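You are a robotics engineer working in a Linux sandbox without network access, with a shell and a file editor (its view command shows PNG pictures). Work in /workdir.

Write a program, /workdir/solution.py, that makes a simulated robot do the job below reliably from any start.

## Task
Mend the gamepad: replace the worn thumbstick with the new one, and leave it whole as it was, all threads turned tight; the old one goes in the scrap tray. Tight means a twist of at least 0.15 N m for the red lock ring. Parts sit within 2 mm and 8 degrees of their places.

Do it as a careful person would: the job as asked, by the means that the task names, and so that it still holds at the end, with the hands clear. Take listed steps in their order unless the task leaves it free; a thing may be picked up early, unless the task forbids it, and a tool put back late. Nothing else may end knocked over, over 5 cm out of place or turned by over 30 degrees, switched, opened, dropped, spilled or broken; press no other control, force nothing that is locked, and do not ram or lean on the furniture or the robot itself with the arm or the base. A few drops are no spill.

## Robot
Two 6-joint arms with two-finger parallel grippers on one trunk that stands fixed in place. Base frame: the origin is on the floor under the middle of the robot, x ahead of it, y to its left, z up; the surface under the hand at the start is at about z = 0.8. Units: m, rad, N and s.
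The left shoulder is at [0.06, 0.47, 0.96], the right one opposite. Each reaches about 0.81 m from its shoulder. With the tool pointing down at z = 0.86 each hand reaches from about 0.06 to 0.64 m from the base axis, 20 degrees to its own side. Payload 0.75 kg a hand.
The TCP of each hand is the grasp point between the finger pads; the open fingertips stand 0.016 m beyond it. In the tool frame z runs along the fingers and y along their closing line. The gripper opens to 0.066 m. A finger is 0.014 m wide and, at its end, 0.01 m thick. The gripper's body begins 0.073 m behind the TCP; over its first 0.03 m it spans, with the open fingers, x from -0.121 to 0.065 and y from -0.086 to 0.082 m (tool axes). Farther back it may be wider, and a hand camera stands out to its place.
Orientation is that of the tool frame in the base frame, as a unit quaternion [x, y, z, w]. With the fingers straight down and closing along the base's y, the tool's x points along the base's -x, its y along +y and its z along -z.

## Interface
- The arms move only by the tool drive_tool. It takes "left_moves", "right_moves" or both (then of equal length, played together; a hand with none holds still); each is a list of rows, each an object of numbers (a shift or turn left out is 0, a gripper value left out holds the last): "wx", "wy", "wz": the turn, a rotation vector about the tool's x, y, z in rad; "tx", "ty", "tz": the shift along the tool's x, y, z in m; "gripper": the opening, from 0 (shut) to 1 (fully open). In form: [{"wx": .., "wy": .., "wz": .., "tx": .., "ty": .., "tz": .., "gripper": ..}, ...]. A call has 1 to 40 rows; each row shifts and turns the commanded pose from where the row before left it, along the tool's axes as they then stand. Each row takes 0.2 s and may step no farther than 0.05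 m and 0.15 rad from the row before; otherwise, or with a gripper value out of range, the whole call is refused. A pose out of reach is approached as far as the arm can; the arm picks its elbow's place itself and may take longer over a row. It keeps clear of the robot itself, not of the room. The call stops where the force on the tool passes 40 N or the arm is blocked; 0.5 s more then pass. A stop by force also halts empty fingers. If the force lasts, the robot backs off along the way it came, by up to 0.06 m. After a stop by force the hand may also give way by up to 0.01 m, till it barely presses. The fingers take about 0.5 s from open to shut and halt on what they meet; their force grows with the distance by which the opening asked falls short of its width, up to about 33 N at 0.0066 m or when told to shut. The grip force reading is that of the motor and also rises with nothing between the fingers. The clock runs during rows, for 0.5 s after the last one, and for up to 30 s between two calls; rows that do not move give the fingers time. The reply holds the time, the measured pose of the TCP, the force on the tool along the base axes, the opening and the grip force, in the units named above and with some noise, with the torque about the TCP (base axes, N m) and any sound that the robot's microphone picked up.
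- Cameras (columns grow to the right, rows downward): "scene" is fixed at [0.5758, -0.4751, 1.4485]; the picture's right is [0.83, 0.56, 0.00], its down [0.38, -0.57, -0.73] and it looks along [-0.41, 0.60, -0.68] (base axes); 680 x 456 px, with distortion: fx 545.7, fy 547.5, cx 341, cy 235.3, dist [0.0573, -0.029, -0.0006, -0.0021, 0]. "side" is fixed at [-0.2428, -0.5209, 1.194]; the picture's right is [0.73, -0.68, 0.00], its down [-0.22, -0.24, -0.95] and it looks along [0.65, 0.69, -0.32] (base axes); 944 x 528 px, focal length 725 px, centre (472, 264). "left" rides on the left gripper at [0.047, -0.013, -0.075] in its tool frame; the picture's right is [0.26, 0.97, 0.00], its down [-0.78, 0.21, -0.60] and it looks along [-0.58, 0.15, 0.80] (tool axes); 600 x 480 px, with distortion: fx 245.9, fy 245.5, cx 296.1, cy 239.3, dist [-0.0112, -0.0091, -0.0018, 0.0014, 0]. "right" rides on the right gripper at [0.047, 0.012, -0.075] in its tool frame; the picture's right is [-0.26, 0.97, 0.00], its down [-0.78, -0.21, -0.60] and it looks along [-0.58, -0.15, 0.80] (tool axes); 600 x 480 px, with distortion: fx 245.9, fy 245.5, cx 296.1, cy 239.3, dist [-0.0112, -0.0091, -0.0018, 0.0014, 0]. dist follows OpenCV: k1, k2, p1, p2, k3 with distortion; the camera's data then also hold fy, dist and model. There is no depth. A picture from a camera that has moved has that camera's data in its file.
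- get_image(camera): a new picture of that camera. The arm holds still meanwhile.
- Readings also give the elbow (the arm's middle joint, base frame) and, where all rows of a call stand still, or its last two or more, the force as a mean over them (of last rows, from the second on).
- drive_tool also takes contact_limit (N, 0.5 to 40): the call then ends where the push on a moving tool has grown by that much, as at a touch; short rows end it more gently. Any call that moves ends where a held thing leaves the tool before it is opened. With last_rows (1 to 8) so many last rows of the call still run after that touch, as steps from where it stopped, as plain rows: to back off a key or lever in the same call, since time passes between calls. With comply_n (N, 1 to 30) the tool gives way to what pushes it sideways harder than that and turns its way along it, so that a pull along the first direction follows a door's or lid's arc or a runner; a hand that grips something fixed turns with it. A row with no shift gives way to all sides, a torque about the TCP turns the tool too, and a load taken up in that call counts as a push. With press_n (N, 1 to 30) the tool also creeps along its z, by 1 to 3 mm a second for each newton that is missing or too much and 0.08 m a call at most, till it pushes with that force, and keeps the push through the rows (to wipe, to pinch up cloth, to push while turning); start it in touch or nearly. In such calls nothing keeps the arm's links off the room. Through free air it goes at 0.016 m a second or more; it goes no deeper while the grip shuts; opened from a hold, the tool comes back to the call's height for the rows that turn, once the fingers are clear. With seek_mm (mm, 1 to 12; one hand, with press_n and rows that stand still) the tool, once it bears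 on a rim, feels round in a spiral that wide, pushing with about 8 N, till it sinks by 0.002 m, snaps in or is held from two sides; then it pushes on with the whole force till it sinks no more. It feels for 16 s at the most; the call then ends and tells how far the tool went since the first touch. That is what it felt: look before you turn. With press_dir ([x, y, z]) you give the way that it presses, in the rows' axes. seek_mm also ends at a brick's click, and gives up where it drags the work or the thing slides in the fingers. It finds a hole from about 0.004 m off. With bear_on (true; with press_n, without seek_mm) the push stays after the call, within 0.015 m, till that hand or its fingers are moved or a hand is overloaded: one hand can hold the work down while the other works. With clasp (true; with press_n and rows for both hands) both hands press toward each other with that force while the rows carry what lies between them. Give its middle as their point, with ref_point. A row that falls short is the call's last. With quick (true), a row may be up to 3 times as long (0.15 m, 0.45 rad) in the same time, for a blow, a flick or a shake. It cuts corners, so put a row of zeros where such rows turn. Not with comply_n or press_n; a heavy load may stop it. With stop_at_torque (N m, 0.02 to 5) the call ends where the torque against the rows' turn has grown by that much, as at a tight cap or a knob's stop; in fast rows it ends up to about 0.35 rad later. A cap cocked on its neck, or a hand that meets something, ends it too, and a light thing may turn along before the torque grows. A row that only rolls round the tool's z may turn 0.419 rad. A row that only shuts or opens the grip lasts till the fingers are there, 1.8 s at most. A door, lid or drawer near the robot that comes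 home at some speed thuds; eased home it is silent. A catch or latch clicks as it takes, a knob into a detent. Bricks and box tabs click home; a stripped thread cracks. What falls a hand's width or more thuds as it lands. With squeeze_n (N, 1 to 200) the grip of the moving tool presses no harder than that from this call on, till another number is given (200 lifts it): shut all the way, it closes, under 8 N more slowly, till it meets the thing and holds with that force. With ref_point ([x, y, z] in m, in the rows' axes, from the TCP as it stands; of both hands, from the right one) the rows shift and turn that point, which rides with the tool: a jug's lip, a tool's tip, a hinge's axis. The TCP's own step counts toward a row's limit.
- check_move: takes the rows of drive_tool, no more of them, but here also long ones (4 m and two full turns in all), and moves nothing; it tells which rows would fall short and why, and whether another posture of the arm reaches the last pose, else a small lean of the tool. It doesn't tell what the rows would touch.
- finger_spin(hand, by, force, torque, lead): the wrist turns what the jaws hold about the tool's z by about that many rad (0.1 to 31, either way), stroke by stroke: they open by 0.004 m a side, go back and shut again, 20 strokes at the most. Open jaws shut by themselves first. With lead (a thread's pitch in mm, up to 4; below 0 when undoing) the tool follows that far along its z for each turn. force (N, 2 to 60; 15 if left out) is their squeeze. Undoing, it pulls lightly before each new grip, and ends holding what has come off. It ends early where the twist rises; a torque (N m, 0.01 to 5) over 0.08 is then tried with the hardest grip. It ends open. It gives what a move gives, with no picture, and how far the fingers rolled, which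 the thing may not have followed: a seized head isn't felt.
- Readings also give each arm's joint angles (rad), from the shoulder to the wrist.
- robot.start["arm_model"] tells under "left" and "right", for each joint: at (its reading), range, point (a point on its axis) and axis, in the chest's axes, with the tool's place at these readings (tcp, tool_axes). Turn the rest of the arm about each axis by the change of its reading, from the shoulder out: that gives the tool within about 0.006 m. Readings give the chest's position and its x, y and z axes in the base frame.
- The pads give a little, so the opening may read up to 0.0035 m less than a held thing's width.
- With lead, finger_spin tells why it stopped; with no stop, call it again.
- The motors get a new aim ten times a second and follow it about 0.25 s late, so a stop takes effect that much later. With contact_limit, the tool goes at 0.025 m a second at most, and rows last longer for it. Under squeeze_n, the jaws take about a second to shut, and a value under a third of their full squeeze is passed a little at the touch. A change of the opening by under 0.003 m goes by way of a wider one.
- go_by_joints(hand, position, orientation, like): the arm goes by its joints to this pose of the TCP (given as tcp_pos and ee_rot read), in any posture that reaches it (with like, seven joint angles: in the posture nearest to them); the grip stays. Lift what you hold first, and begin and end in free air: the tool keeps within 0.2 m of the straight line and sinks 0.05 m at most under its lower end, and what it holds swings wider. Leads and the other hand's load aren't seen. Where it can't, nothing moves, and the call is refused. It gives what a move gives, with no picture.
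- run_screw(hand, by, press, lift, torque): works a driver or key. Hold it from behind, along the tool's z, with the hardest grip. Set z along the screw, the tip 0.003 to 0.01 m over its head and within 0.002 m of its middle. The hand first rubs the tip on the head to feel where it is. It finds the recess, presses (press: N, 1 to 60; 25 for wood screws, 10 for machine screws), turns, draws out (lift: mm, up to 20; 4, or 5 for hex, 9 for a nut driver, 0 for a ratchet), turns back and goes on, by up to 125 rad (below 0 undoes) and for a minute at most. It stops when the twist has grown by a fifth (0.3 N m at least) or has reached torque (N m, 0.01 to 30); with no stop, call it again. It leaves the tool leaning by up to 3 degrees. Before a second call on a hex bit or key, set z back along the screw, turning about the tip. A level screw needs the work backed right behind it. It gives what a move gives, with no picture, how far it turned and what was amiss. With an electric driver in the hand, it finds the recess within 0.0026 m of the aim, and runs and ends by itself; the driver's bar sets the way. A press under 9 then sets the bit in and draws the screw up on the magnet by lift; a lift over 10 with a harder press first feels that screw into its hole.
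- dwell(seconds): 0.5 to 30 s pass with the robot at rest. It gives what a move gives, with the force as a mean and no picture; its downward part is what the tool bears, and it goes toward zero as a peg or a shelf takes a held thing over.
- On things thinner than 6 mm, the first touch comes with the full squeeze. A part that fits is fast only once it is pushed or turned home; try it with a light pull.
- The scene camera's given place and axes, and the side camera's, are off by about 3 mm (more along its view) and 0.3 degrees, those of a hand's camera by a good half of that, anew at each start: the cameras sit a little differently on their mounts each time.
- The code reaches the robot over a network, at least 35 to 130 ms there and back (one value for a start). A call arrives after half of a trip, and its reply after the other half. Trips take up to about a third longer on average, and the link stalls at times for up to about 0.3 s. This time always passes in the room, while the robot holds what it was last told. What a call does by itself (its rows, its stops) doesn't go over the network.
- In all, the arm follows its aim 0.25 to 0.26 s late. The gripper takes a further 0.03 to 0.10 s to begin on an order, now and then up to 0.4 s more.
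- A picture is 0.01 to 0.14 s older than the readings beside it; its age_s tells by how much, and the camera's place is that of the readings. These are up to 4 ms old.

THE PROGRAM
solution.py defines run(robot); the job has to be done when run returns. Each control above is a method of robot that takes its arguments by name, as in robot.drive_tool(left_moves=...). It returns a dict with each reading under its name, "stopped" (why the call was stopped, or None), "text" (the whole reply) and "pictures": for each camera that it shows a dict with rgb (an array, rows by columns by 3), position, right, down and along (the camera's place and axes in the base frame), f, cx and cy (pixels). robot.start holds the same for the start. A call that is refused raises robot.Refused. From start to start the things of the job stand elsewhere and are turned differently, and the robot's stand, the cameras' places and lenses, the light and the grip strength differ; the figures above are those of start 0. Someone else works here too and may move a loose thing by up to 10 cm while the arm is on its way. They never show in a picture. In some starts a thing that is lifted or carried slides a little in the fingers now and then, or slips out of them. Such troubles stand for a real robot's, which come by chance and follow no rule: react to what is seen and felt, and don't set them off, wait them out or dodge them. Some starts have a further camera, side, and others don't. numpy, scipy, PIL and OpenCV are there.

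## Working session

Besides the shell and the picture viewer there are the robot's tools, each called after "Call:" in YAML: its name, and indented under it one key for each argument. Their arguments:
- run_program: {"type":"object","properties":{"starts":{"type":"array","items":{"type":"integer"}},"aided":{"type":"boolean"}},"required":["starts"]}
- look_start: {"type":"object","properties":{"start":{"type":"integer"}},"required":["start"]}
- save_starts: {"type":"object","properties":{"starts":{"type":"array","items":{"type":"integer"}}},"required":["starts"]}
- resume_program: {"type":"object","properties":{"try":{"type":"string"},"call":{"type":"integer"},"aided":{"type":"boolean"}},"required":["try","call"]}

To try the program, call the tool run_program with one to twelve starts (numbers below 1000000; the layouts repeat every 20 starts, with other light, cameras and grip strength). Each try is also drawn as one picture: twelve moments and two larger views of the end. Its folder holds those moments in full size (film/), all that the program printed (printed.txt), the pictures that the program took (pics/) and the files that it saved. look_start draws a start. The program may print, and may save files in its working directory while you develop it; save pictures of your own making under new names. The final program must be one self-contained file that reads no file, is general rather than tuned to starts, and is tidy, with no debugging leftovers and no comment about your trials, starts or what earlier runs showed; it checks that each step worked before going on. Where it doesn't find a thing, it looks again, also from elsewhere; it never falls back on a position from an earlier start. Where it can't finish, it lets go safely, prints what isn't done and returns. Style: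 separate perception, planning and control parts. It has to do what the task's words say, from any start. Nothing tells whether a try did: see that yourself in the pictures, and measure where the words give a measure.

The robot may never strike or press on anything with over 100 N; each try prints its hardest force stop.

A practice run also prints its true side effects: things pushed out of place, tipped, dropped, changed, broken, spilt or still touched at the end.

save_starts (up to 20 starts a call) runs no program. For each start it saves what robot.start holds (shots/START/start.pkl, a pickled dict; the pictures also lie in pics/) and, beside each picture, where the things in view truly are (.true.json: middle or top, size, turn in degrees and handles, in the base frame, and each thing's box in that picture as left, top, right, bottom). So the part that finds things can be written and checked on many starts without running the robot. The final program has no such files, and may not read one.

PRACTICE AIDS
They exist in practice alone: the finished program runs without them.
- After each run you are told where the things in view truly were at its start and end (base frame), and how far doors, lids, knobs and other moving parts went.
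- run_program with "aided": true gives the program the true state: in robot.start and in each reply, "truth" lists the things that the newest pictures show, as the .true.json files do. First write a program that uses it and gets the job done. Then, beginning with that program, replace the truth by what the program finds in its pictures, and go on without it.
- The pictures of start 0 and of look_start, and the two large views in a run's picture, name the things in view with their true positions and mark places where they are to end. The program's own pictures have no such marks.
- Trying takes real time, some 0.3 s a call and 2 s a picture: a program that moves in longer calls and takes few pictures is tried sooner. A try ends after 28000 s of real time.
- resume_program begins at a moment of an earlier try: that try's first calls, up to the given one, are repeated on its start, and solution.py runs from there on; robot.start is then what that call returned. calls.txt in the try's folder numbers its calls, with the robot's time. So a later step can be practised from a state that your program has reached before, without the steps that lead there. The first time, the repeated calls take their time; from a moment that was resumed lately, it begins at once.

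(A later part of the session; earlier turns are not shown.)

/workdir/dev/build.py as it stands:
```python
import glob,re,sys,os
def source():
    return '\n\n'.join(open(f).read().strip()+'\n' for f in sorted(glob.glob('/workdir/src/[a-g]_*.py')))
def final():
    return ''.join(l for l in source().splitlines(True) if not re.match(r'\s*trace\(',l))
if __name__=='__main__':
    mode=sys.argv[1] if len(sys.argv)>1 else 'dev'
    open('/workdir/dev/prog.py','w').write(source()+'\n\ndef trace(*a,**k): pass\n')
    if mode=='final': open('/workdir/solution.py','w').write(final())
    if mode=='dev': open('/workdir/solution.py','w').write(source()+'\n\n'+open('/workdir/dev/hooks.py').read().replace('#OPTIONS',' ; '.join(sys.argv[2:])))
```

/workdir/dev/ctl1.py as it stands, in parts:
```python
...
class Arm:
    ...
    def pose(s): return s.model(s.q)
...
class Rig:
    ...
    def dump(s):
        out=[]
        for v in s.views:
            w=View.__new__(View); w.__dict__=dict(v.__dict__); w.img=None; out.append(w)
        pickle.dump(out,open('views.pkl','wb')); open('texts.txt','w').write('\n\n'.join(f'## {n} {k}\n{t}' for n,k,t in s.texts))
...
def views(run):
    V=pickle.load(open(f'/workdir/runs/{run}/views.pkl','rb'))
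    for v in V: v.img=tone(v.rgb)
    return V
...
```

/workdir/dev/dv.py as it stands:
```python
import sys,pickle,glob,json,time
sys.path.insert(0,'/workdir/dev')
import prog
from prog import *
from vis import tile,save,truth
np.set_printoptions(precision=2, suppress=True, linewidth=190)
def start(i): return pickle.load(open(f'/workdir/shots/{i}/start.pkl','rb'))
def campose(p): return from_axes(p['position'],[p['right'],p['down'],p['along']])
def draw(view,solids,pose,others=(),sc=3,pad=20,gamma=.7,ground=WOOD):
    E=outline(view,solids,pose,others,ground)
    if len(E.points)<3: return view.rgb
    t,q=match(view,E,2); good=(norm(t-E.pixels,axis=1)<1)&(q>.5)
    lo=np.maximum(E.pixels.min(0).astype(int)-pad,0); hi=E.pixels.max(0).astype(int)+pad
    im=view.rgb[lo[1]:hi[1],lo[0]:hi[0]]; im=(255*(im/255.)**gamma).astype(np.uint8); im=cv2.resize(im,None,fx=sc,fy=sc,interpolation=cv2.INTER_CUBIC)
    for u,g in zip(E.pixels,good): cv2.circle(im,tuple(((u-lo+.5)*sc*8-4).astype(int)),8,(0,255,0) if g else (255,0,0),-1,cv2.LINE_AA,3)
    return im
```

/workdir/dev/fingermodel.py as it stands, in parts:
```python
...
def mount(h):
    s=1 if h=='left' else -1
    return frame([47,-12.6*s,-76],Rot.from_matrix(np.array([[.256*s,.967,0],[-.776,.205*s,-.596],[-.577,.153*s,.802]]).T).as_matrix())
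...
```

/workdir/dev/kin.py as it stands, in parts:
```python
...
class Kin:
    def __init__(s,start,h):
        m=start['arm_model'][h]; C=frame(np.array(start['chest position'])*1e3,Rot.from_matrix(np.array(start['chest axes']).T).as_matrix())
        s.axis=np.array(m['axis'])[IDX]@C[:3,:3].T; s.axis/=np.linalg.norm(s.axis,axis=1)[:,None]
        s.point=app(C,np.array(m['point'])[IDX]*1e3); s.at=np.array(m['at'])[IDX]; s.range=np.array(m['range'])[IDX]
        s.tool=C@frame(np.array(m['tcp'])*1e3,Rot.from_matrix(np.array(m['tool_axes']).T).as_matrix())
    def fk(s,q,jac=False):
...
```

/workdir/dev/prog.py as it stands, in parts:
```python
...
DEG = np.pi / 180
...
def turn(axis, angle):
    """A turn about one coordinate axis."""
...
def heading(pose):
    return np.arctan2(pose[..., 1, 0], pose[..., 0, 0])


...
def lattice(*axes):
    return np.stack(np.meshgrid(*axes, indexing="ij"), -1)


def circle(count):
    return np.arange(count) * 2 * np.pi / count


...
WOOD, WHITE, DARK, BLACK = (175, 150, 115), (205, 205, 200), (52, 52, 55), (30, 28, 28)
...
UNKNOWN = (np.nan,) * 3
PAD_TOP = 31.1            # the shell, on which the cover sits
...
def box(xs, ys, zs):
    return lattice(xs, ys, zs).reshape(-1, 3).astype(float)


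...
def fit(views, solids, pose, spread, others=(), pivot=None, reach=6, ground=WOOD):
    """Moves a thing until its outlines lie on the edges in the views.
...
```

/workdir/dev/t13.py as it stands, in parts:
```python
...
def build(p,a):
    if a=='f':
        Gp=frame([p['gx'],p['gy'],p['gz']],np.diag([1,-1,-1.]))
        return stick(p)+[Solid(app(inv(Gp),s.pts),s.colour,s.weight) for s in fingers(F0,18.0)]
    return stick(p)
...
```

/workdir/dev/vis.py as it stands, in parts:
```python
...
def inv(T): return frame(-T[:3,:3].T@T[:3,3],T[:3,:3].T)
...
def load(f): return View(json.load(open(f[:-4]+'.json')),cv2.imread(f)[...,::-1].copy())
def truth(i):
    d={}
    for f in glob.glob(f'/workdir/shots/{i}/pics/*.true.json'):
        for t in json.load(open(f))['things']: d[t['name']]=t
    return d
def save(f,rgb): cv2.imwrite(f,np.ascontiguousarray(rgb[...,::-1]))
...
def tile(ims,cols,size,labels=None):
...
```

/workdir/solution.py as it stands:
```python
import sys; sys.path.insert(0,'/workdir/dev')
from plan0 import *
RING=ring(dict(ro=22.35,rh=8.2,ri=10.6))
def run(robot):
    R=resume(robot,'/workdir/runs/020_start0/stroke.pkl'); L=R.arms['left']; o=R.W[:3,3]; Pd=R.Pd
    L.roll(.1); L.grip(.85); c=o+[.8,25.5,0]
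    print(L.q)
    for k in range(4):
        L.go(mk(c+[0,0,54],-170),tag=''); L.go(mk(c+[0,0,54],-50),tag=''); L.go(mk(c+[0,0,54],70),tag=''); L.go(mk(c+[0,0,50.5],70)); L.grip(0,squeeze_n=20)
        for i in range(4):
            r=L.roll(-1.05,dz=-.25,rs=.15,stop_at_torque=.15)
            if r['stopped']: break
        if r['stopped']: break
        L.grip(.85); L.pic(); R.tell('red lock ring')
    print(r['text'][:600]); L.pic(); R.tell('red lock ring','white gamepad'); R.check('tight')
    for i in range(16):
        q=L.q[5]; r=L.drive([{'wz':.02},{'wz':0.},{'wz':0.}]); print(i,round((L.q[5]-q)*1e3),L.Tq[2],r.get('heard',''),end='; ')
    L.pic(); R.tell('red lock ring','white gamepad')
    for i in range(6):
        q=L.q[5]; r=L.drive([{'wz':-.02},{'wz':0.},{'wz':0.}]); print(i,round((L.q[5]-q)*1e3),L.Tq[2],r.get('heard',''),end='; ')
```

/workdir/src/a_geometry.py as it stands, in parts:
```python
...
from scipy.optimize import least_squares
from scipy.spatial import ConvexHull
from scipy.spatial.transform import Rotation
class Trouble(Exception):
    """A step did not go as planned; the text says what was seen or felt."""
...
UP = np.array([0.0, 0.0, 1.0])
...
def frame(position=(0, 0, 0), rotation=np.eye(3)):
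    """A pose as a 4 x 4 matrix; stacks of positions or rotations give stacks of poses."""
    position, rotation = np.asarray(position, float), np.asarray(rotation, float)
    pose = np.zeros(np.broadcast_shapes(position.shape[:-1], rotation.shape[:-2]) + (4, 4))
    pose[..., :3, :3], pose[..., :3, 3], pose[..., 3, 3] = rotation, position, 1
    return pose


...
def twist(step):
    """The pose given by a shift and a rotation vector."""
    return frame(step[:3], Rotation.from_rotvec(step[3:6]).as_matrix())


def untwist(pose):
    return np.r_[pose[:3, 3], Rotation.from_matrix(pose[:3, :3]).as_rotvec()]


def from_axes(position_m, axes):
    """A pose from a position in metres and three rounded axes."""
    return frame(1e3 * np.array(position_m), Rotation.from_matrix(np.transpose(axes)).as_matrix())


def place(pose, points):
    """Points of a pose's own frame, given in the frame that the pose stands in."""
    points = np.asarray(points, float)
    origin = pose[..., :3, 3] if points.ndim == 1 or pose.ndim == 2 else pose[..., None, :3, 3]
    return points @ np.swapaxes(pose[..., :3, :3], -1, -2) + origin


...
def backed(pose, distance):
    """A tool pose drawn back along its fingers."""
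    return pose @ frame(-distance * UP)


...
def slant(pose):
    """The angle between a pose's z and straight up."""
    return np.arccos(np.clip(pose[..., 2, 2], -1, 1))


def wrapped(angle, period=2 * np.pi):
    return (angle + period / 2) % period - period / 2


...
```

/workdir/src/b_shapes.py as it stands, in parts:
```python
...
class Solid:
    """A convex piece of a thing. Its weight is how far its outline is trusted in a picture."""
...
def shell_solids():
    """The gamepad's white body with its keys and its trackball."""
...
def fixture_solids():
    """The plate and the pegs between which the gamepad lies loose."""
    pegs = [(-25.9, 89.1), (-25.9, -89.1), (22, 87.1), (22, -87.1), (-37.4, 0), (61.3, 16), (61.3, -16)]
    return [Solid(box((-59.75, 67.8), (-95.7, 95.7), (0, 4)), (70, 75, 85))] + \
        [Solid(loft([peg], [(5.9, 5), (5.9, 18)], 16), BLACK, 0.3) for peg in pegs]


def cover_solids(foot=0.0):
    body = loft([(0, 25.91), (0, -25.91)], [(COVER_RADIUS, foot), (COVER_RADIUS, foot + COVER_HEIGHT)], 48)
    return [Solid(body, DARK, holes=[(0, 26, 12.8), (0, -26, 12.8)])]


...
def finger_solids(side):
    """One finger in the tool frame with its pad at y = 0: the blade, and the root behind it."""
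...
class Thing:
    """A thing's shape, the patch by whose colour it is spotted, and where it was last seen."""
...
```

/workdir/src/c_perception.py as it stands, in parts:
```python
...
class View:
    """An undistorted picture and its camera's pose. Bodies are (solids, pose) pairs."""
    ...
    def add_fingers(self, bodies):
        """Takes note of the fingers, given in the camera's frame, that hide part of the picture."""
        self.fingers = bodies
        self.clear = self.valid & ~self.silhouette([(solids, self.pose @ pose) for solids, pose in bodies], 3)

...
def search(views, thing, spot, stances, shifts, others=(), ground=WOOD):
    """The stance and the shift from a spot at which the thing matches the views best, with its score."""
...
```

```bash
cd /workdir/dev; cat > u1.py <<'E'
from dv import *
pad=Thing('pad',shell_solids()+cover_solids(PAD_TOP)+fixture_solids()[:1],(0,0,0),DARK,22)
for i in range(20):
  S=start(i); c=np.array(truth(i)['black oval cover']['centre'])*1e3
  for cam in ('scene','side','left')[:1+2*(i%4==0)]:
    p=S['pictures'][cam]; v=View(p,campose(p)); t=time.time()
    sh=lattice(np.arange(-200,201,9.),np.arange(-330,331,9.),[0.]).reshape(-1,3)
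    s0,T=search([v],pad,np.array([400,60,800.]),turn(Z,circle(18)),sh)
    sh=lattice(*[np.arange(-15,16,3.)]*2,[0.]).reshape(-1,3)
    s1,T=search([v],pad,T[:3,3],turn(Z,heading(T)+np.arange(-15,16,5)*DEG),sh)
    f=fit([v],pad.solids,T,(10,10,3,.01,.01,.2))
    print(i,cam,round(s0,2),round(s1,2),(f.pose[:3,3]-[c[0],c[1],800]).round(1),round(heading(f.pose)/DEG,1),round(f.quality,2),round(time.time()-t,1))
E
python u1.py
```

```text
0 scene 0.74 0.73 [1.5 0.2 2.3] -0.1 0.83 3.3
0 side 0.71 0.75 [ 2.1  3.3 -1.7] 0.1 0.86 3.0
0 left 0.59 0.8 [-16.7 -16.    7.3] 1.6 0.86 2.8
1 scene 0.73 0.79 [ 2.3 -3.7  0.3] 0.1 0.9 3.0
2 scene 0.73 0.75 [-5.4  2.5 -1.6] -0.1 0.92 2.7
3 scene 0.64 0.71 [0.4 0.1 3.2] -0.1 0.78 2.7
4 scene 0.76 0.78 [-1.5 -2.4  2.2] -0.3 0.9 2.7
4 side 0.59 0.65 [0.8 5.9 0.7] -0.1 0.85 2.8
4 left 0.47 0.6 [-19.1   7.   -2.3] 3.2 0.58 2.9
5 scene 0.66 0.74 [-1.2 -7.4 -3.2] -0.1 0.87 2.6
6 scene 0.69 0.79 [-7.9  2.  -0.2] -0.5 0.9 2.5
7 scene 0.68 0.76 [-1.1 -2.   0. ] -0.3 0.89 2.3
8 scene 0.71 0.81 [ 5.2  2.5 -0.1] -0.1 0.91 3.0
8 side 0.76 0.82 [ 2.5  0.4 -3.9] 0.0 0.91 2.9
8 left 0.51 0.78 [ 0.  -3.6  1.6] -0.5 0.88 2.6
9 scene 0.8 0.81 [-0.5  3.6  4.9] -0.3 0.91 2.8
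10 scene 0.75 0.78 [ 5.  -3.3 -1.4] -0.2 0.91 2.5
11 scene 0.58 0.64 [-2.5  1.4  0.6] -0.1 0.78 2.7
12 scene 0.73 0.77 [ 2.5  6.9 -3.9] 0.1 0.9 2.7
12 side 0.66 0.67 [ 4.3  0.7 -2. ] -0.0 0.84 2.8
12 left 0.58 0.7 [ 3.1 -3.8 -1.1] 1.1 0.85 2.7
13 scene 0.65 0.76 [-1.7  4.   0. ] 0.1 0.91 3.0
14 scene 0.63 0.62 [ 9.2  3.1 -2.1] 0.0 0.75 3.3
15 scene 0.7 0.73 [ 2.2 -4.3 -2.5] -0.1 0.9 2.8
16 scene 0.71 0.81 [-1.5  0.6 -1.4] -0.2 0.9 2.7
16 side 0.66 0.65 [-3.8  3.  -1.2] 0.1 0.84 2.7
16 left 0.69 0.76 [ 14.7 -20.   13.6] 3.3 0.86 2.9
17 scene 0.66 0.8 [ 2.1 -2.8 -3.3] -0.0 0.91 2.9
18 scene 0.62 0.72 [ 1.7 -0.3  3.2] 0.1 0.88 2.8
19 scene 0.67 0.74 [-0.3 -4.8 -2.6] -0.4 0.87 3.4
```

```bash
cd /workdir/src
cat > d_planning.py <<'E'
# ======================================================================================
# Planning
# ======================================================================================

JOINTS = [0, 1, 3, 4, 5, 6]       # the readings of the joints that move
FULL_OPENING = 66.3
DOWN = turn(Y, np.pi)             # the tool with its fingers straight down
FINGERTIP = np.array([3.5, 0.0, 16.0])
LINK_MASSES = np.array([0, 0.5, 1.0, 0.3, 0.5, 0.6, 0.3])   # rough shares, at the joints and the tool


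def skin(boxes, spacing):
    """Points all over the faces of boxes given as (x0, x1, y0, y1, z0, z1)."""
    points = []
    for limits in np.reshape(boxes, (-1, 3, 2)):
        grid = lattice(*[np.linspace(low, high, int((high - low) / spacing) + 2) for low, high in limits])
        points.append(grid[((grid == limits[:, 0]) | (grid == limits[:, 1])).any(-1)])
    return np.vstack(points)


PALM = skin([(-36, 36, -76, 76, -102, -72), (-112, -30, -25, 25, -138, -85),
             (30, 65, -28, 28, -95, -68), (-35, 35, -35, 35, -215, -100)], 18)
FINGER = np.vstack([skin([(-2, 9, 0, 4, 11, 16), (-5, 11, 0, 7, 3, 11), (-8, 13, 0, 11, -6, 3)], 5),
                    skin([(-12, 16, 0, 16, -16, -6), (-18, 19, 0, 22, -28, -16), (-27, 33, 0, 25, -72, -28)], 12)])


def hand_points(opening):
    finger = FINGER + (0, opening / 2, 0)
    return np.vstack([PALM, finger, finger * (1, -1, 1)])


class Linkage:
    """An arm's ideal chain, as the motors read it, and a calibration of where it truly is."""

    # Likely sizes of the errors: the base's pose, the joints' zeros, their sag, the tool's place.
    ERRORS = np.r_[8, 8, 4, 0.002, 0.002, 0.01, [0.03] * 3, [0.06] * 3, 1e-6, 2e-5, 3e-5, 1e-4, 1e-4, 1e-6, 2, 2, 2]

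    def __init__(self, start, side):
        model = start["arm_model"][side]
        at, point = np.array(model["at"])[JOINTS], 1e3 * np.array(model["point"])[JOINTS]
        self.root = from_axes(start["chest position"], start["chest axes"]) @ frame(point[1])
        self.limits = np.array(model["range"])[JOINTS]
        self.sense = np.sign(model["axis"][0][2])
        self.upper = (point[2] - point[1]) @ (turn(Z, self.sense * at[0]) @ turn(Y, at[1]))[:3, :3]
        self.fore, self.hand = norm(point[4] - point[2]), norm(1e3 * np.array(model["tcp"]) - point[4])
        self.start_pose = self.root @ frame(-point[1]) @ from_axes(model["tcp"], model["tool_axes"])
        self.base, self.errors = np.eye(4), np.zeros(len(self.ERRORS))

    def links(self, q):
        """The frames of the six joints and of the tool, in the robot's base frame."""
        steps = (turn(Z, self.sense * q[..., 0]), turn(Y, q[..., 1]), frame(self.upper) @ turn(Y, q[..., 2]),
                 frame(self.fore * UP) @ turn(Z, self.sense * q[..., 3]), turn(Y, q[..., 4]),
                 turn(Z, self.sense * q[..., 5]), frame(self.hand * UP))
        frames = [self.root]
        for step in steps:
            frames.append(frames[-1] @ step)
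        return np.stack(frames[1:], -3)

    def axes(self, links):
        return np.stack([links[..., j, :3, Y] if j in (1, 2, 4) else self.sense * links[..., j, :3, Z] for j in range(6)], -2)

    def jacobian(self, q):
        links = self.links(q)
        axes = self.axes(links)
        return np.vstack([np.cross(axes, links[6, :3, 3] - links[:6, :3, 3]).T, axes.T])

    def read_pose(self, q):
        return self.links(q)[..., 6, :, :]

    def read_joints(self, pose, q):
        """Coarsely read joint angles, sharpened with the pose that was read beside them."""
        own, weights = self.read_pose(q), np.repeat([6e-3, 1.0], 3)
        miss = np.r_[pose[:3, 3] - own[:3, 3], untwist(pose @ inv(own))[3:]] * weights
        slopes = self.jacobian(q) * weights[:, None]
        return q + np.linalg.solve(slopes.T @ slopes + 0.05 * np.eye(6), slopes.T @ miss)

    def slack(self, q):
        """How far the true joints lie from their readings: a fixed part and sag under the weight."""
        links = self.links(q)
        levers = links[..., None, :, :3, 3] - links[..., :6, None, :3, 3]
        moments = (levers * np.triu(np.tile(LINK_MASSES, (6, 1)))[..., None]).sum(-2)
        return self.errors[6:12] + self.errors[12:18] * (self.axes(links) * np.cross(UP, moments)).sum(-1)

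    def true_links(self, q):
        links = twist(self.errors) @ self.base @ self.links(q + self.slack(q))
        links[..., 6, :, :] = links[..., 6, :, :] @ frame(self.errors[18:])
        return links

    def pose(self, q):
        """Where the tool truly is in the world."""
        return self.true_links(q)[..., 6, :, :]

    def solve(self, pose):
        """The readings at which the tool has a world pose, with the elbow up and the wrist unflipped."""
        local = inv(twist(self.errors) @ self.base @ self.root) @ pose @ frame(-self.errors[18:])
        wrist = place(local, -self.hand * UP)
        upper, crook = norm(self.upper), np.arctan2(self.upper[0], self.upper[2])
        bend = np.arccos(np.clip(((wrist ** 2).sum(-1) - upper ** 2 - self.fore ** 2) / (2 * upper * self.fore), -1, 1))
        swing = np.arctan2(wrist[..., 1], wrist[..., 0])
        pitch = np.arctan2(norm(wrist[..., :2], axis=-1), wrist[..., 2]) - crook \
            - np.arctan2(self.fore * np.sin(bend), upper + self.fore * np.cos(bend))
        rest = turn(Y, -pitch - bend - crook) @ turn(Z, -swing) @ local
        q = np.stack([self.sense * swing, pitch, bend + crook, self.sense * np.arctan2(rest[..., 1, 2], rest[..., 0, 2]),
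                      slant(rest), self.sense * np.arctan2(rest[..., 2, 1], -rest[..., 2, 0])], -1)
        return q - self.slack(q - self.errors[6:12])

    def strain(self, pose):
        """How awkward the arm's posture is at a pose; infinite where it is out of reach."""
        q = self.solve(pose)
        margin = np.minimum(q - self.limits[:, 0], self.limits[:, 1] - q).min(-1)
        bend = q[..., 2] + self.errors[8] - np.arctan2(self.upper[0], self.upper[2])
        cost = 2 * np.maximum(0, 0.6 - bend) + np.maximum(0, 0.5 - q[..., 4]) + np.maximum(0, 0.4 - margin) \
            + 0.2 * np.maximum(0, abs(q[..., 3]) - 1.2)
        return np.where((margin > 0.12) & (bend > 0.25) & (q[..., 4] > 0.25), cost, np.inf)

    def surface(self, q, points):
        """World points on the hand, given in the tool frame, and along the underside of the forearm."""
        links = self.true_links(q)
        share = np.linspace(0, 1, 12)[:, None]
        forearm = links[..., 2, None, :3, 3] * (1 - share) + links[..., 4, None, :3, 3] * share - 40 * UP
        return np.concatenate([place(links[..., 6, :, :], points), forearm], -2)

    def calibrate(self, sightings):
        """Fits the errors to pairs of readings and tool poses seen against the gamepad."""
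        q, seen = (np.array(column) for column in zip(*sightings))
        corners = box((-45, 45), (-75, 75), (15, 45))

        def misses(scaled):
            self.errors = scaled * self.ERRORS
            return np.r_[(place(self.pose(q) @ inv(seen), corners) - corners).ravel() / 0.8, scaled]

        return 0.8 * abs(misses(least_squares(misses, self.errors / self.ERRORS).x)[:-len(self.ERRORS)]).max()


def tool_poses(point, leans=(0, 12, 24, 36, 48, 60, 70)):
    """Tool poses at a point, leaning every way and turned every way about the fingers."""
    lean, way, spin = np.array([(lean * DEG, way, spin) for lean in leans
                                for way in circle(12 if lean else 1) for spin in circle(12)]).T
    return frame(point) @ turn(Z, way) @ turn(Y, lean) @ turn(Z, spin - way) @ DOWN


def lean_of(pose):
    return np.pi - slant(pose)


class Room:
    """What stands on the table, as heights over a grid, and the distance to it from any point."""

    STEP, TALLEST = 3.0, 126.0
    LOW, HIGH = np.array([-270.0, -450.0, 0.0]), np.array([330.0, 420.0, 180.0])

    def __init__(self):
        self.axes = [np.arange(low, high, self.STEP) for low, high in zip(self.LOW, self.HIGH)]
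        self.floor = lattice(*self.axes[:2], [0.0])[:, :, 0]
        self.heights = np.full(self.floor.shape[:2], self.TALLEST)
        self.bare = np.zeros(self.heights.shape, bool)
        self.furnish([])

    def cells(self, points):
        index = np.round((points - self.LOW) / self.STEP).astype(int)
        return tuple(np.clip(index[..., i], 0, len(axis) - 1) for i, axis in enumerate(self.axes))

    def furnish(self, bodies):
        """Adds the things of known shape, where they now are, to what was carved."""
        heights = self.heights.astype(np.float32)
        for solids, pose in bodies:
            for solid in solids:
                points, top = place(pose, solid.points), np.zeros_like(heights)
                hull = cv2.convexHull(np.stack(self.cells(points)[1::-1], 1).astype(np.int32))
                heights = np.maximum(heights, cv2.fillConvexPoly(top, hull, points[:, 2].max()))
        self.tops = heights
        self.field = self.STEP * ndimage.distance_transform_edt(self.axes[2] + self.STEP / 2 > heights[..., None])

    def distance(self, points):
        """The distance of points from the things on the table; the table itself is not counted."""
        return self.field[self.cells(points)] - self.STEP / 2 + np.maximum(0, points[..., 2] - self.HIGH[2])
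E
cat > e_control.py <<'E'
# ======================================================================================
# Control
# ======================================================================================

JOINT_STIFFNESS = 1e3 * np.array([43, 265, 227, 10.4, 37, 10.4])    # N mm / rad
BLADES = {side: finger_solids(side) for side in (1, -1)}


def as_rows(poses):
    """Rows for drive_tool that lead through the poses, each short enough to be accepted."""
    rows = []
    for here, there in zip(poses, poses[1:]):
        step = untwist(inv(here) @ there)
        count = int(max(norm(step[:3]) / 48, norm(step[3:]) / 0.147)) + 1
        for k in range(count):
            part = untwist(inv(twist(step * k / count)) @ twist(step * (k + 1) / count))
            rows.append(dict(zip(("tx", "ty", "tz", "wx", "wy", "wz"), map(float, part * np.repeat([1e-3, 1], 3)))))
    return rows


class Arm:
    """Moves one arm in the world frame, making up for its soft and sticky joints."""

    def __init__(self, rig, side):
        self.rig, self.side, self.start = rig, side, rig.robot.start
        self.linkage = Linkage(self.start, side)
        self.read(self.start)
        self.command = self.q.copy()                       # the aim of the motors
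        self.bias = np.array([0, -10, 2, 3, -2, 3]) * 1e-3  # how far the aim leads a joint at rest ...
        self.play = np.array([2.5, 12, 6, 1, 2, 2]) * 1e-3  # ... and how much more to get it going
        self.way = np.zeros(6)                             # the side of that play which the aim is on
        self.goal = self.q.copy()
        self.load = np.zeros((0, 3))                       # points of a held thing, in the tool frame
        self.gains, self.sightings = 1.0, []
        self.given_mount = inv(self.linkage.start_pose) @ camera_pose(self.start["pictures"][side])
        self.mount = self.given_mount
        self.fit_mount(self.start["pictures"][side])

    # ---- readings and pictures

    def read(self, reply):
        pose = frame(1e3 * np.array(reply[self.side + "_tcp_pos"]), Rotation.from_quat(reply[self.side + "_ee_rot"]).as_matrix())
        self.q = self.linkage.read_joints(pose, np.array(reply[self.side + "_joint angles"])[JOINTS])
        self.opening = 1e3 * reply[self.side + "_opening"]

    @property
    def pose(self):
        return self.linkage.pose(self.q)

    def fingers(self):
        return [(solids, frame((0, side * self.opening / 2, 0))) for side, solids in BLADES.items()]

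    def fit_mount(self, picture):
        """Finds the camera's true place on the hand from the outlines of the fingers."""
        blades = [Solid(place(pose, solid.points), (25, 20, 15) if solid.weight else UNKNOWN, solid.weight)
                  for solids, pose in self.fingers() for solid in solids]
        found = fit([View(picture, self.given_mount)], blades, np.eye(4), (2, 2, 2, 0.003, 0.003, 0.003),
                    pivot=self.given_mount, reach=12)
        self.mount = inv(found.pose) @ self.given_mount
        return found.quality

    def photograph(self):
        picture = self.rig.robot.get_image(camera=self.side)["pictures"][self.side]
        self.q = self.linkage.read_joints(camera_pose(picture) @ inv(self.given_mount), self.q)
        view = View(picture, self.pose @ self.mount, self.gains)
        view.add_fingers([(solids, inv(self.mount) @ pose) for solids, pose in self.fingers()])
        view.q = self.q
        trace("view", view, self)
        return view

    # ---- motion

    def drive(self, rows, **options):
        """Plays rows; returns why they were stopped, if they were."""
        for first in range(0, len(rows), 40):
            stopped = self.rig.drive(**{self.side + "_moves": rows[first:first + 40]}, **options)
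            if stopped:
                self.command, self.goal, self.way = self.q.copy(), self.q.copy(), np.zeros(6)
                return stopped
        return None

    def follow(self, path, force=None):
        """Leads the joints along a path. With a force the tool is expected to end pushing on something."""
        path = np.array(path)
        if force is not None:
            path += np.linspace(0, 1, len(path) + 1)[1:, None] ** 2 \
                * (np.array(force) @ self.linkage.jacobian(path[-1])[:3]) / JOINT_STIFFNESS
        commands, before = [self.command], self.q if force is None else self.goal
        for q in path:
            self.way = np.clip(self.way + (q - before) / 1e-3, -1, 1)
            commands.append(q + self.bias + self.play * self.way)
            before = q
        self.command, self.goal = commands[-1], path[-1]
        stopped = self.drive(as_rows(self.linkage.read_pose(np.array(commands))))
        trace("move", self, force, stopped)
        if stopped:
            raise Trouble(f"the {self.side} arm was stopped ({stopped})")
        if force is None:
            short = self.goal - self.q
            self.bias += 0.6 * short
            self.play = np.clip(self.play + 0.15 * np.clip(short, -0.004, 0.004) * self.way, 5e-4, 0.02)

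    def line(self, pose, force=None, pace=20.0):
        """Moves straight to a pose, by pace mm a row."""
        here = self.pose
        step = untwist(inv(here) @ pose)
        count = int(max(norm(step[:3]) / pace, norm(step[3:]) / 0.12)) + 1
        path = self.linkage.solve(np.array([here @ twist(step * (k + 1) / count) for k in range(count)]))
        self.follow(np.unwrap(np.vstack([self.q, path]), axis=0)[1:], force)

    def settle(self, pose, within=0.6, tries=6, pace=20.0):
        """Moves straight to a pose in free air and corrects until the tool is there."""
        for _ in range(tries):
            self.line(pose, pace=pace)
            miss = self.pose[:3, 3] - pose[:3, 3]
            if norm(miss * (1, 1, 0.6)) < within:
                break

    def set_opening(self, width, **options):
        self.drive([{"gripper": float(np.clip(width / FULL_OPENING, 0, 1))}, {"tz": 0.0}], **options)

    # ---- clearance and travel

    def points(self, opening=None):
        return np.vstack([hand_points(self.opening if opening is None else opening), self.load])

    def clearance(self, q, opening=None):
        """The least distance to the things on the table and to the other arm."""
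        points = self.linkage.surface(q, self.points(opening))
        return min(self.rig.room.distance(points).min(), points[..., 2].min() + 20, self.rig.other(self).distance(points))

    def distance(self, points):
        own = self.linkage.surface(self.q, self.points())
        return cKDTree(own).query(points.reshape(-1, 3), distance_upper_bound=60)[0].min() - 4

    def travel(self, pose):
        """Goes to a pose through free air by the joints, in an arc as high as it needs to be."""
        goal, routes = self.linkage.solve(pose), []
        count = int(max(abs(goal - self.q).max() / 0.11, norm(pose[:3, 3] - self.pose[:3, 3]) / 25)) + 2
        share = np.linspace(0, 1, count + 1)[1:, None]
        wanted = min(25, self.clearance(self.q), self.clearance(goal)) - 2
        for arc in (0, 0.05, 0.1, 0.2, 0.35, 0.5):
            even = share if arc == 0 else (1 - np.cos(np.pi * share)) / 2
            path = self.q + even * (goal - self.q) - arc * np.sin(np.pi * share) * np.eye(6)[1]
            routes.append((self.clearance(path), path))
            if routes[-1][0] >= wanted:
                break
        self.follow(max(routes, key=lambda route: route[0])[1])

    def best_pose(self, poses, costs=0.0, margin=20.0):
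        """The reachable and clear pose of least cost, counting the arm's posture and the way there."""
        q = self.linkage.solve(poses)
        costs = costs + self.linkage.strain(poses) + 0.03 * abs(q - self.q).max(-1)
        for index in np.argsort(costs)[:np.isfinite(costs).sum()]:
            if self.clearance(q[index]) >= margin:
                return poses[index]
        raise Trouble(f"the {self.side} arm has no clear way to the place")

    def park(self):
        pose = self.linkage.base @ frame(self.linkage.root[:3, 3] * (1, 0.85, 1) + (180, 0, 90)) @ DOWN
        if norm(pose[:3, 3] - self.pose[:3, 3]) > 40:
            self.travel(pose)


def camera_pose(picture):
    return from_axes(picture["position"], [picture["right"], picture["down"], picture["along"]])


class Rig:
    """Both arms, the room they work in, and what the microphone has picked up."""

    def __init__(self, robot):
        self.robot, self.room, self.heard = robot, Room(), ""
        self.left, self.right = self.arms = Arm(self, "left"), Arm(self, "right")

    def other(self, arm):
        return self.right if arm is self.left else self.left

    def drive(self, **arguments):
        reply = self.robot.drive_tool(**arguments)
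        for arm in self.arms:
            arm.read(reply)
        self.heard += " " + str(reply.get("heard") or "")
        return reply["stopped"]
E
cat > f_job.py <<'E'
# ======================================================================================
# The job
# ======================================================================================

TABLE_HEIGHT = 800.0
# From where each hand first looks: a point, the camera's bearing and elevation from it, the distance.
STATIONS = {
    "left": [((0, 40, 30), 90, 70, 150), ((0, 0, 30), 180, 55, 150), ((10, -20, 30), -90, 70, 140),
             ((30, 30, 30), 0, 60, 140), ((-10, 100, 0), 150, 65, 170), ((0, 26, 40), 0, 70, 90), ((0, 26, 40), 180, 70, 60)],
    "right": [((0, -40, 30), -90, 65, 160), ((-30, -150, 10), -100, 70, 200), ((-30, -110, 10), 180, 60, 170),
              ((40, -60, 10), -10, 65, 190), ((0, -10, 30), -120, 55, 110)]}


class Job:
    def __init__(self, robot):
        self.rig = Rig(robot)
        self.room = self.rig.room
        self.closed_pad = Thing("gamepad", shell_solids() + cover_solids(PAD_TOP) + fixture_solids()[:1], (0, 0, 0), WHITE, 0)
        self.views = []

    def find_pad(self, view, reach, step, headings, start):
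        """Searches one view for the closed gamepad about a pose and fits it."""
        pad = self.closed_pad
        shifts = lattice(*[np.arange(-r, r + 1.0, step) for r in reach], [0.0]).reshape(-1, 3)
        pose = search([view], pad, start[:3, 3], turn(Z, heading(start) + headings), shifts)[1]
        shifts = lattice(*[np.arange(-12, 13, 3.0)] * 2, [0.0]).reshape(-1, 3)
        pose = search([view], pad, pose[:3, 3], turn(Z, heading(pose) + np.arange(-12, 13, 4) * DEG), shifts)[1]
        return pose

    def locate_pad(self):
        pictures = self.rig.robot.start["pictures"]
        for name in ("scene", "side", "left", "right"):
            if name in pictures:
                view = View(pictures[name], camera_pose(pictures[name]))
                pose = self.find_pad(view, (200, 330), 9, circle(18), frame((400, 60, TABLE_HEIGHT)))
                found = fit([view], self.closed_pad.solids, pose, (10, 10, 3, 0.01, 0.01, 0.2))
                if found.quality > 0.5:
                    for arm in self.rig.arms:
                        arm.linkage.base = inv(frame(found.pose[:3, 3]) @ turn(Z, heading(found.pose)))
                    return
        raise Trouble("the gamepad was not found")

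    def look(self, arm, point, bearing, elevation, distance):
        """A picture of a point from about the given direction."""
        self.rig.other(arm).park()
        poses = backed(tool_poses(point), distance)
        toward = place(poses, arm.mount[:3, 3]) - point
        wish = place(turn(Z, bearing * DEG) @ turn(Y, -elevation * DEG), (1, 0, 0))
        off = np.arccos(np.clip(toward @ wish / norm(toward, axis=1), -1, 1))
        arm.travel(arm.best_pose(poses, 2 * off + 0.5 * lean_of(poses), 15))
        return arm.photograph()

    def survey(self):
        for arm in (self.rig.right, self.rig.left):
            for point, bearing, elevation, distance in STATIONS[arm.side]:
                view = self.look(arm, point, bearing, elevation, max(distance, 140))
                pose = self.find_pad(view, (48, 48), 6, np.array([-0.12, 0, 0.12]), np.eye(4)) if len(arm.sightings) < 2 else np.eye(4)
                for reach in (10, 4):
                    found = fit([view], self.closed_pad.solids, pose, (15, 15, 15, 0.1, 0.1, 0.1), reach=reach)
                    pose = found.pose
                if found.quality > 0.45:
                    arm.sightings.append((view.q, inv(found.pose) @ arm.pose))
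                    miss = arm.linkage.calibrate(arm.sightings)
                    trace("note", arm.side, "pad", found.quality, untwist(found.pose) * np.repeat([1, 1e3], 3), "miss", miss)
                self.views.append(view)


def run(robot):
    job = Job(robot)
    trace("job", job)
    job.locate_pad()
    job.survey()
E
sed -i 's/from scipy.spatial import ConvexHull/from scipy.spatial import ConvexHull, cKDTree/' a_geometry.py
cat > ../dev/hooks.py <<'E'
# ---- development hooks (not part of the final program)
import pickle as _pk, time as _tm, traceback as _tb, os as _os, glob as _gl
REPLAY=None; UPTO=0; OFFLINE=False; STOP=None
#OPTIONS
np.set_printoptions(precision=1, suppress=True, linewidth=200)
_run=run
def _pack(r):
    r=dict(r)
    if r.get('pictures'): r['pictures']={k:dict(p,rgb=cv2.imencode('.png',p['rgb'])[1]) for k,p in r['pictures'].items()}
    return r
def _unpack(r):
    r=dict(r)
    if r.get('pictures'): r['pictures']={k:dict(p,rgb=cv2.imdecode(p['rgb'],1)) for k,p in r['pictures'].items()}
    return r
class EndOfLog(BaseException): pass
class Logged:
    def __init__(s,robot,old=None,upto=0):
        s.robot=robot; s.old=old; s.upto=upto; s.n=0; s.truth={}; s.warned=False
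        s.Refused=robot.Refused if robot else type('Refused',(Exception,),{})
        s.start=_unpack(old[0][2]) if old else robot.start
        s.log=[('start',{},_pack(s.start))]; s.note(s.start)
    def note(s,r):
        for t in r.get('truth') or []: s.truth[t['name']]=t
        if 'left_tcp_pos' in r: s.last=r
    def __getattr__(s,name):
        def call(**kw):
            s.n+=1
            if s.old and s.n<=s.upto:
                if s.n>=len(s.old): raise EndOfLog()
                nm,okw,r=s.old[s.n]
                if nm!=name or (okw!=kw and not s.warned and not _same(okw,kw)):
                    s.warned=True; _say('REPLAY DIFFERS at',s.n,nm,name)
                    if nm!=name: raise EndOfLog()
                r=_unpack(r)
            elif s.robot is None: raise EndOfLog()
            else: r=getattr(s.robot,name)(**kw)
            s.log.append((name,kw,_pack(r))); s.note(r)
            if r.get('heard'): _say('HEARD',r['heard'])
            return r
        return call
def _same(a,b):
    if isinstance(a,dict): return a.keys()==b.keys() and all(_same(a[k],b[k]) for k in a)
    if isinstance(a,list): return len(a)==len(b) and all(_same(x,y) for x,y in zip(a,b))
    return abs(a-b)<2e-5 if isinstance(a,float) else a==b
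_L=None; _J=None; _OUT=None; _VIEWS=[]; _HOOK=None
def _fmt(x):
    if isinstance(x,(float,np.floating)): return f'{x:.2f}'
    if isinstance(x,np.ndarray) and x.shape==(4,4): return f'{x[:3,3]} h{heading(x)/DEG:.1f} s{slant(x)/DEG:.1f}'
    return str(x)
def _say(*a):
    print(_L.n,*map(_fmt,a),file=_OUT,flush=True)
def trace(kind,*a):
    global _J
    if _HOOK: _HOOK(kind,*a)
    if kind=='job': _J=a[0]
    elif kind=='view': a[0].n=_L.n; a[0].side=a[1].side; a[0].opening=a[1].opening; _VIEWS.append(a[0]) if OFFLINE else None; _say(' pic',a[1].side)
    elif kind=='move':
        arm,force,stopped=a; P=arm.pose; G=arm.linkage.pose(arm.goal); r=_L.last
        _say('  ',arm.side[0],P[:3,3],f'h{wrapped(heading(P)-np.pi)/DEG:.0f} l{lean_of(P)/DEG:.0f}','err',P[:3,3]-G[:3,3],'' if force is None else f'push{np.array(force)}','F',np.array(r[arm.side+'_ft_force']),f'op{arm.opening:.1f}',stopped or '')
    elif kind=='truth':
        t=_L.truth.get(a[0]); c=_L.start.get('truth') and [x for x in _L.start['truth'] if x['name']=='black oval cover']
        if t and c: _say('TRUTH',a[0],(np.array(t['centre'])-np.r_[c[0]['centre'][:2],.8])*1e3,t['yaw']+90,t['tilt'])
    elif kind=='stage':
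        _say('=====',*a)
        if STOP and a[0]==STOP: raise EndOfLog()
    else: _say(*a)
def run(robot):
    global _L,_OUT
    old=_pk.load(open(_gl.glob(f'/workdir/runs/{REPLAY}*/log.pkl')[0] if not REPLAY.endswith('.pkl') else REPLAY,'rb')) if REPLAY else None
    _L=Logged(robot,old,UPTO); _OUT=None if OFFLINE else open('trace.txt','w'); t0=_tm.time(); c0=_tm.process_time()
    try: _run(_L)
    except EndOfLog: pass
    except Exception:
        _tb.print_exc(); _tb.print_exc(file=_OUT) if _OUT else None
    if not OFFLINE:
        _pk.dump(_L.log,open('log.pkl','wb')); print('calls',_L.n,'pics',sum(l[0]=='get_image' for l in _L.log),'real',round(_tm.time()-t0),'cpu',round(_tm.process_time()-c0),'sim',_L.last['t'])
E
cd ..; python dev/build.py dev; cd dev; python - <<'E'
from dv import *
class R: start=start(0)
t=time.time(); rig=Rig(R); print(time.time()-t)
for a in rig.arms:
    L=a.linkage; print(L.upper,L.fore,L.hand,untwist(inv(L.start_pose)@a.pose)*1e3, a.q, (L.solve(a.pose)-a.q)*1e3, untwist(inv(a.given_mount)@a.mount))
    L.errors=np.random.randn(21)*L.ERRORS; print((L.solve(a.pose)-a.q)*1e3, L.slack(a.q)-L.errors[6:12], len(a.points()))
E
```

```text
1.9032337665557861
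[ 59.59   0.04 299.99] 299.9988999979834 199.72208190382955 [-60.44 -33.63 187.52   0.31  -0.08   0.47] [ 0.71  0.11  1.41 -0.    1.63  0.7 ] [-0.09  0.    0.   -0.   -0.   -0.09] [-0.37  2.28 -0.95 -0.   -0.    0.  ]
[-0.09 -1.08 -0.01 -0.01 -0.27 -0.09] [ 0.   -0.03  0.01  0.   -0.    0.  ] 1028
[ 59.55   0.04 299.97] 300.0224324946386 199.72548660599128 [-126.56   64.75  186.51    0.53   -1.55    0.67] [ 1.07  0.35  1.13 -0.    1.68  1.07] [0.1 0.  0.  0.  0.  0.1] [-1.8   0.37  2.21 -0.   -0.    0.  ]
[ 0.1  -0.24 -0.    0.01 -0.07  0.1 ] [ 0.    0.02 -0.01  0.    0.    0.  ] 1028
```

```bash
cd /workdir; python - <<'E'
s=open('src/d_planning.py').read()
s=s.replace("        return q - self.slack(q - self.errors[6:12])\n","        return q - self.slack(q - self.slack(q - self.errors[6:12]))\n")
open('src/d_planning.py','w').write(s)
E
python dev/build.py dev
```

```text
(no output)
```

Call:
run_program:
  starts: [3,12]
  aided: true

```text
start 3: the program ran to its end; ended at 33 s after 10 calls; force stops 0; side effects: none; picture: runs/023_start3/film.png
truly, at the start (base frame, m): new thumbstick middle [0.387, 0.081, 0.82], turned 93.0 degrees; red lock ring middle [0.413, 0.221, 0.835], turned -90.0 degrees; black oval cover middle [0.413, 0.195, 0.837], turned -90.0 degrees; worn thumbstick middle [0.413, 0.221, 0.836], turned -90.0 degrees; pad scrap top [0.382, -0.053, 0.804], turned -90.0 degrees; spare part block middle [0.375, 0.043, 0.806], turned -90.0 degrees; scrap tray middle [0.382, -0.053, 0.811], turned -90.0 degrees; repair card middle [0.499, -0.013, 0.85], turned -92.0 degrees; white gamepad middle [0.417, 0.195, 0.826], turned -90.0 degrees; white trackball middle [0.52, 0.374, 0.818], turned -118.0 degrees; blue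 parts tray middle [0.52, 0.374, 0.808], turned -118.0 degrees; steel parts dish middle [0.65, -0.03, 0.821], turned -90.0 degrees; kitchen scale tare button middle [0.614, 0.435, 0.819], slid to -0.0 (shut 0.0, open 0.002)
truly, at the end (base frame, m): new thumbstick middle [0.387, 0.081, 0.82], turned 93.0 degrees; red lock ring middle [0.413, 0.221, 0.835], turned -90.0 degrees; black oval cover middle [0.413, 0.195, 0.837], turned -90.0 degrees; worn thumbstick middle [0.413, 0.221, 0.836], turned -90.0 degrees; pad scrap top [0.382, -0.053, 0.804], turned -90.0 degrees; repair card middle [0.499, -0.013, 0.85], turned -92.0 degrees; spare part block middle [0.375, 0.043, 0.806], turned -90.0 degrees; scrap tray middle [0.382, -0.053, 0.811], turned -90.0 degrees; white gamepad middle [0.417, 0.195, 0.826], turned -90.0 degrees; steel parts dish middle [0.65, -0.03, 0.821], turned -90.0 degrees; white battery cell middle [0.729, 0.1, 0.807], turned -90.0 degrees; purple battery cell middle [0.759, 0.1, 0.807], turned -90.0 degrees; cell tester key middle [0.738, 0.192, 0.818], slid to -0.0 (shut 0.0, open 0.002); white trackball middle [0.52, 0.374, 0.818], turned -118.0 degrees; blue parts tray middle [0.52, 0.374, 0.808], turned -118.0 degrees; lab beaker middle [0.81, -0.045, 0.847], turned -90.0 degrees
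truly, parts that move: kitchen scale tare button slides from 0 (shut) to 2 (open) mm: -0 at the start, -0 to -0 on the way, -0 at the end; cell tester key slides from 0 (shut) to 2 (open) mm: -0 at the start, -0 to -0 on the way, -0 at the end; sprung contact slides from 0 (shut) to 5 (open) mm: -0 at the start, -0 to -0 on the way, -0 at the end
Traceback (most recent call last):
  File "solution.py", line 979, in run
    try: _run(_L)
         ~~~~^^^^
  File "solution.py", line 906, in run
    job.survey()
    ~~~~~~~~~~^^
  File "solution.py", line 890, in survey
    view = self.look(arm, point, bearing, elevation, max(distance, 140))
  File "solution.py", line 884, in look
    arm.travel(arm.best_pose(poses, 2 * off + 0.5 * lean_of(poses), 15))
               ~~~~~~~~~~~~~^^^^^^^^^^^^^^^^^^^^^^^^^^^^^^^^^^^^^^^^^^^
  File "solution.py", line 805, in best_pose
    raise Trouble(f"the {self.side} arm has no clear way to the place")
<run_path>.Trouble: the right arm has no clear way to the place
calls 10 pics 4 real 39 cpu 8 sim 33.1

start 12: the program ran to its end; ended at 77 s after 27 calls; force stops 0; side effects: none; picture: runs/023_start12/film.png
truly, at the start (base frame, m): new thumbstick middle [0.215, -0.159, 0.82], turned 134.0 degrees; red lock ring middle [0.313, 0.071, 0.835], turned -90.0 degrees; black oval cover middle [0.313, 0.045, 0.837], turned -90.0 degrees; worn thumbstick middle [0.313, 0.071, 0.836], turned -90.0 degrees; pad scrap top [0.282, -0.203, 0.804], turned -90.0 degrees; white gamepad middle [0.317, 0.045, 0.826], turned -90.0 degrees; white trackball middle [0.401, 0.234, 0.818], turned -105.0 degrees; blue parts tray middle [0.401, 0.234, 0.808], turned -105.0 degrees; repair card middle [0.411, -0.175, 0.85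], turned -90.0 degrees; scrap tray middle [0.282, -0.203, 0.811], turned -90.0 degrees; kitchen scale tare button middle [0.514, 0.285, 0.819], slid to -0.0 (shut 0.0, open 0.002); spare part block middle [0.275, -0.107, 0.806], turned -90.0 degrees; grey resin ball cup middle [0.62, 0.17, 0.806], turned -90.0 degrees; cell tester key middle [0.638, 0.042, 0.818], slid to -0.0 (shut 0.0, open 0.002); steel parts dish middle [0.55, -0.18, 0.821], turned -90.0 degrees; sprung contact middle [0.669, 0.095, 0.824], slid to -0.0 (shut 0.0, open 0.005)
truly, at the end (base frame, m): new thumbstick middle [0.215, -0.159, 0.82], turned 134.0 degrees; red lock ring middle [0.313, 0.071, 0.835], turned -90.0 degrees; black oval cover middle [0.313, 0.045, 0.837], turned -90.0 degrees; worn thumbstick middle [0.313, 0.071, 0.836], turned -90.0 degrees; pad scrap top [0.282, -0.203, 0.804], turned -90.0 degrees; white gamepad middle [0.317, 0.045, 0.826], turned -90.0 degrees; spare part block middle [0.275, -0.107, 0.806], turned -90.0 degrees; white trackball middle [0.401, 0.234, 0.818], turned -105.0 degrees; blue parts tray middle [0.401, 0.234, 0.808], turned -105.0 degrees; repair card middle [0.411, -0.175, 0.85], turned -90.0 degrees; scrap tray middle [0.282, -0.203, 0.811], turned -90.0 degrees; kitchen scale tare button middle [0.514, 0.285, 0.819], slid to -0.0 (shut 0.0, open 0.002); cell tester key middle [0.638, 0.042, 0.818], slid to -0.0 (shut 0.0, open 0.002); steel parts dish middle [0.55, -0.18, 0.821], turned -90.0 degrees; grey resin ball cup middle [0.62, 0.17, 0.806], turned -90.0 degrees; white battery cell middle [0.629, -0.05, 0.807], turned -90.0 degrees
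truly, parts that move: kitchen scale tare button slides from 0 (shut) to 2 (open) mm: -0 at the start, -0 to -0 on the way, -0 at the end; cell tester key slides from 0 (shut) to 2 (open) mm: -0 at the start, -0 to -0 on the way, -0 at the end; sprung contact slides from 0 (shut) to 5 (open) mm: -0 at the start, -0 to -0 on the way, -0 at the end; left rear paddle slides from 0 (shut) to 1 (open) mm: -0 at the start, -0 to -0 on the way, -0 at the end
calls 27 pics 12 real 91 cpu 12 sim 77.2
```

```bash
cd /workdir; cat runs/023_start12/trace.txt | cut -c1-170; cat runs/023_start3/trace.txt | cut -c1-170 | head -20
```

```text
1    l [-75.3 345.8 256.6] h-0 l1 err [-0.7 -2.1  2.8]  F [ 4.2 -1.5  2.5] op66.3 
2    r [ -1.4 -74.4 188. ] h90 l12 err [-1.4 -1.1  1.5]  F [-5.4 -8.1 -2.9] op66.1 
3  pic right
3 right pad 0.87 [ -3.4   4.1   9.8  40.2  -6.2 -10.9] miss 0.09
4    r [ -50.5 -183.9  209.2] h121 l13 err [0.3 2.1 3.6]  F [4.5 6.7 1.5] op66.1 
5  pic right
5 right pad 0.88 [-0.3  1.   2.8  3.3 -1.7  0.3] miss 0.06
6    r [ -66.2 -113.3  174.1] h31 l12 err [-0.9 -3.3 -2.2]  F [-2.4 -8.3 -2.2] op66.1 
7  pic right
7 right pad 0.95 [-1.7  0.9 -0.4 -1.8 -2.2  4.3] miss 0.27
8    r [ 59.9 -93.5 194.2] h-180 l12 err [ 0.2  0.7 -1.6]  F [-7.9 -8.8 -2.3] op66.1 
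9  pic right
9 right pad 0.88 [ 0.3 -0.9 -0.4 -0.3 -2.8 -2.5] miss 0.27
10    r [-29.2 -60.4 155.6] h60 l23 err [-0.7 -1.  -2.3]  F [ 4.7 10.  -1. ] op66.1 
11  pic right
11 right pad 0.89 [-0.4 -0.3  0.4 -1.2  0.9  1.6] miss 0.42
12    r [ -77.8 -450.1  257.2] h0 l2 err [-1.1  1.   3.4]  F [4.5 1.7 2.9] op66.1 
13    l [ 16.1  69.9 176.9] h-59 l11 err [0.5 2.9 0.2]  F [-5.3  5.2 -1.1] op66.3 
14  pic left
14 left pad 0.85 [ -1.5 -10.1   4.6   0.5  -8.6  15.8] miss 0.05
15    l [-61.7  -1.5 168. ] h-32 l24 err [-0.7 -1.5  1. ]  F [-0.5  5.1  0. ] op66.3 
16  pic left
16 left pad 0.87 [-0.4 -0.4 -0.5  1.6  4.3 -4.5] miss 0.12
17    l [ 11.  -19.  166.8] h60 l0 err [ 1.   1.  -3.2]  F [-5.7 10.7 -2.2] op66.3 
18  pic left
18 left pad 0.88 [-0.7 -0.1 -0.2 -4.5  0.8  0.2] miss 0.27
20    l [ 60.1  29.1 167.3] h180 l12 err [ 1.  -0.9  0.4]  F [-7.5  9.4 -2.3] op66.3 
21  pic left
21 left pad 0.83 [-0.3 -0.2 -0.2 -0.6 -1.6  2.8] miss 0.38
22    l [-42.8 118.8 166.7] h-61 l12 err [-2.2  1.1  0.4]  F [ 3.9 -5.7  0.9] op66.3 
23  pic left
23 left pad 0.86 [-0.2 -0.1  0.1  2.7  3.1  1.3] miss 0.39
24    l [ 25.5  11.1 175.4] h-149 l12 err [ 0.3 -0.3 -1.5]  F [-2.1  1.6  0.7] op66.3 
25  pic left
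25 left pad 0.78 [-0.1  0.   0.1  2.2 -2.5  0.7] miss 0.39
26    l [-24.9  11.3 174.4] h-60 l12 err [ 0.3 -0.1 -2.6]  F [ 4.6 -9.3  0.7] op66.3 
27  pic left
27 left pad 0.87 [-0.3  0.1  0.2 -0.5  5.7 -1.3] miss 0.40
1    l [-175.9  204.5  249.9] h0 l1 err [-2.2  0.6  3.1]  F [ 4.2 -2.5  4.3] op65.9 
2    r [  -0.6 -134.3  159.9] h-90 l36 err [-0.6 -0.2  0.4]  F [0.4 0.8 3. ] op65.9 
3  pic right
3 right pad 0.86 [  3.5   9.5   7.6  35.8  -3.6 -32.9] miss 0.07
5    r [ -50.8 -186.3  211.1] h121 l13 err [-0.  -0.3  5.5]  F [1.3 2.9 3.7] op65.9 
6  pic right
6 right pad 0.87 [ 2.9 -0.7 -0.1  1.8 -0.7 -3.8] miss 0.11
7    r [ -90.2 -144.6  163.7] h-2 l24 err [-0.3 -0.1 -1.6]  F [ 5.4 14.3  1. ] op65.9 
8  pic right
8 right pad 0.90 [-0.3  0.6  0.5  2.6 -1.8  3.1] miss 0.16
9    r [  42.3 -172.9  163.3] h-90 l36 err [ 2.3 -1.3 -0.4]  F [-5.9 -5.2 -0.5] op65.9 
10  pic right
10 right pad 0.84 [-0.1 -0.3  0.2 -0.9 -2.4  0.1] miss 0.26
Traceback (most recent call last):
  File "solution.py", line 979, in run
    try: _run(_L)
         ~~~~^^^^
  File "solution.py", line 906, in run
    job.survey()
    ~~~~~~~~~~^^
```

```bash
cd /workdir; cat >> dev/dv.py <<'E'
def replay(run,upto=10**9,stop=None,hook=None,quiet=True,src=None):
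    """re-runs the current source on a logged try; returns its globals"""
    import build,io,contextlib
    g={'__name__':'sol'}
    code=(src or build.source())+'\n\n'+open('/workdir/dev/hooks.py').read().replace('#OPTIONS',f'REPLAY={run!r}; UPTO={upto}; OFFLINE=True; STOP={stop!r}')
    exec(compile(code,'sol','exec'),g); g['_HOOK']=hook
    buf=io.StringIO()
    with contextlib.redirect_stdout(buf if quiet else sys.stdout): g['run'](None)
    g['out']=buf.getvalue(); return g
E
cd dev; python - <<'E'
from dv import *
g=replay('023_start12'); V=g['_J'].views
save('../pics/m.png',tile([v.rgb for v in V],4,(480,384),[f'{v.n}{v.side}' for v in V]))
E
```

```text
(no output)
```

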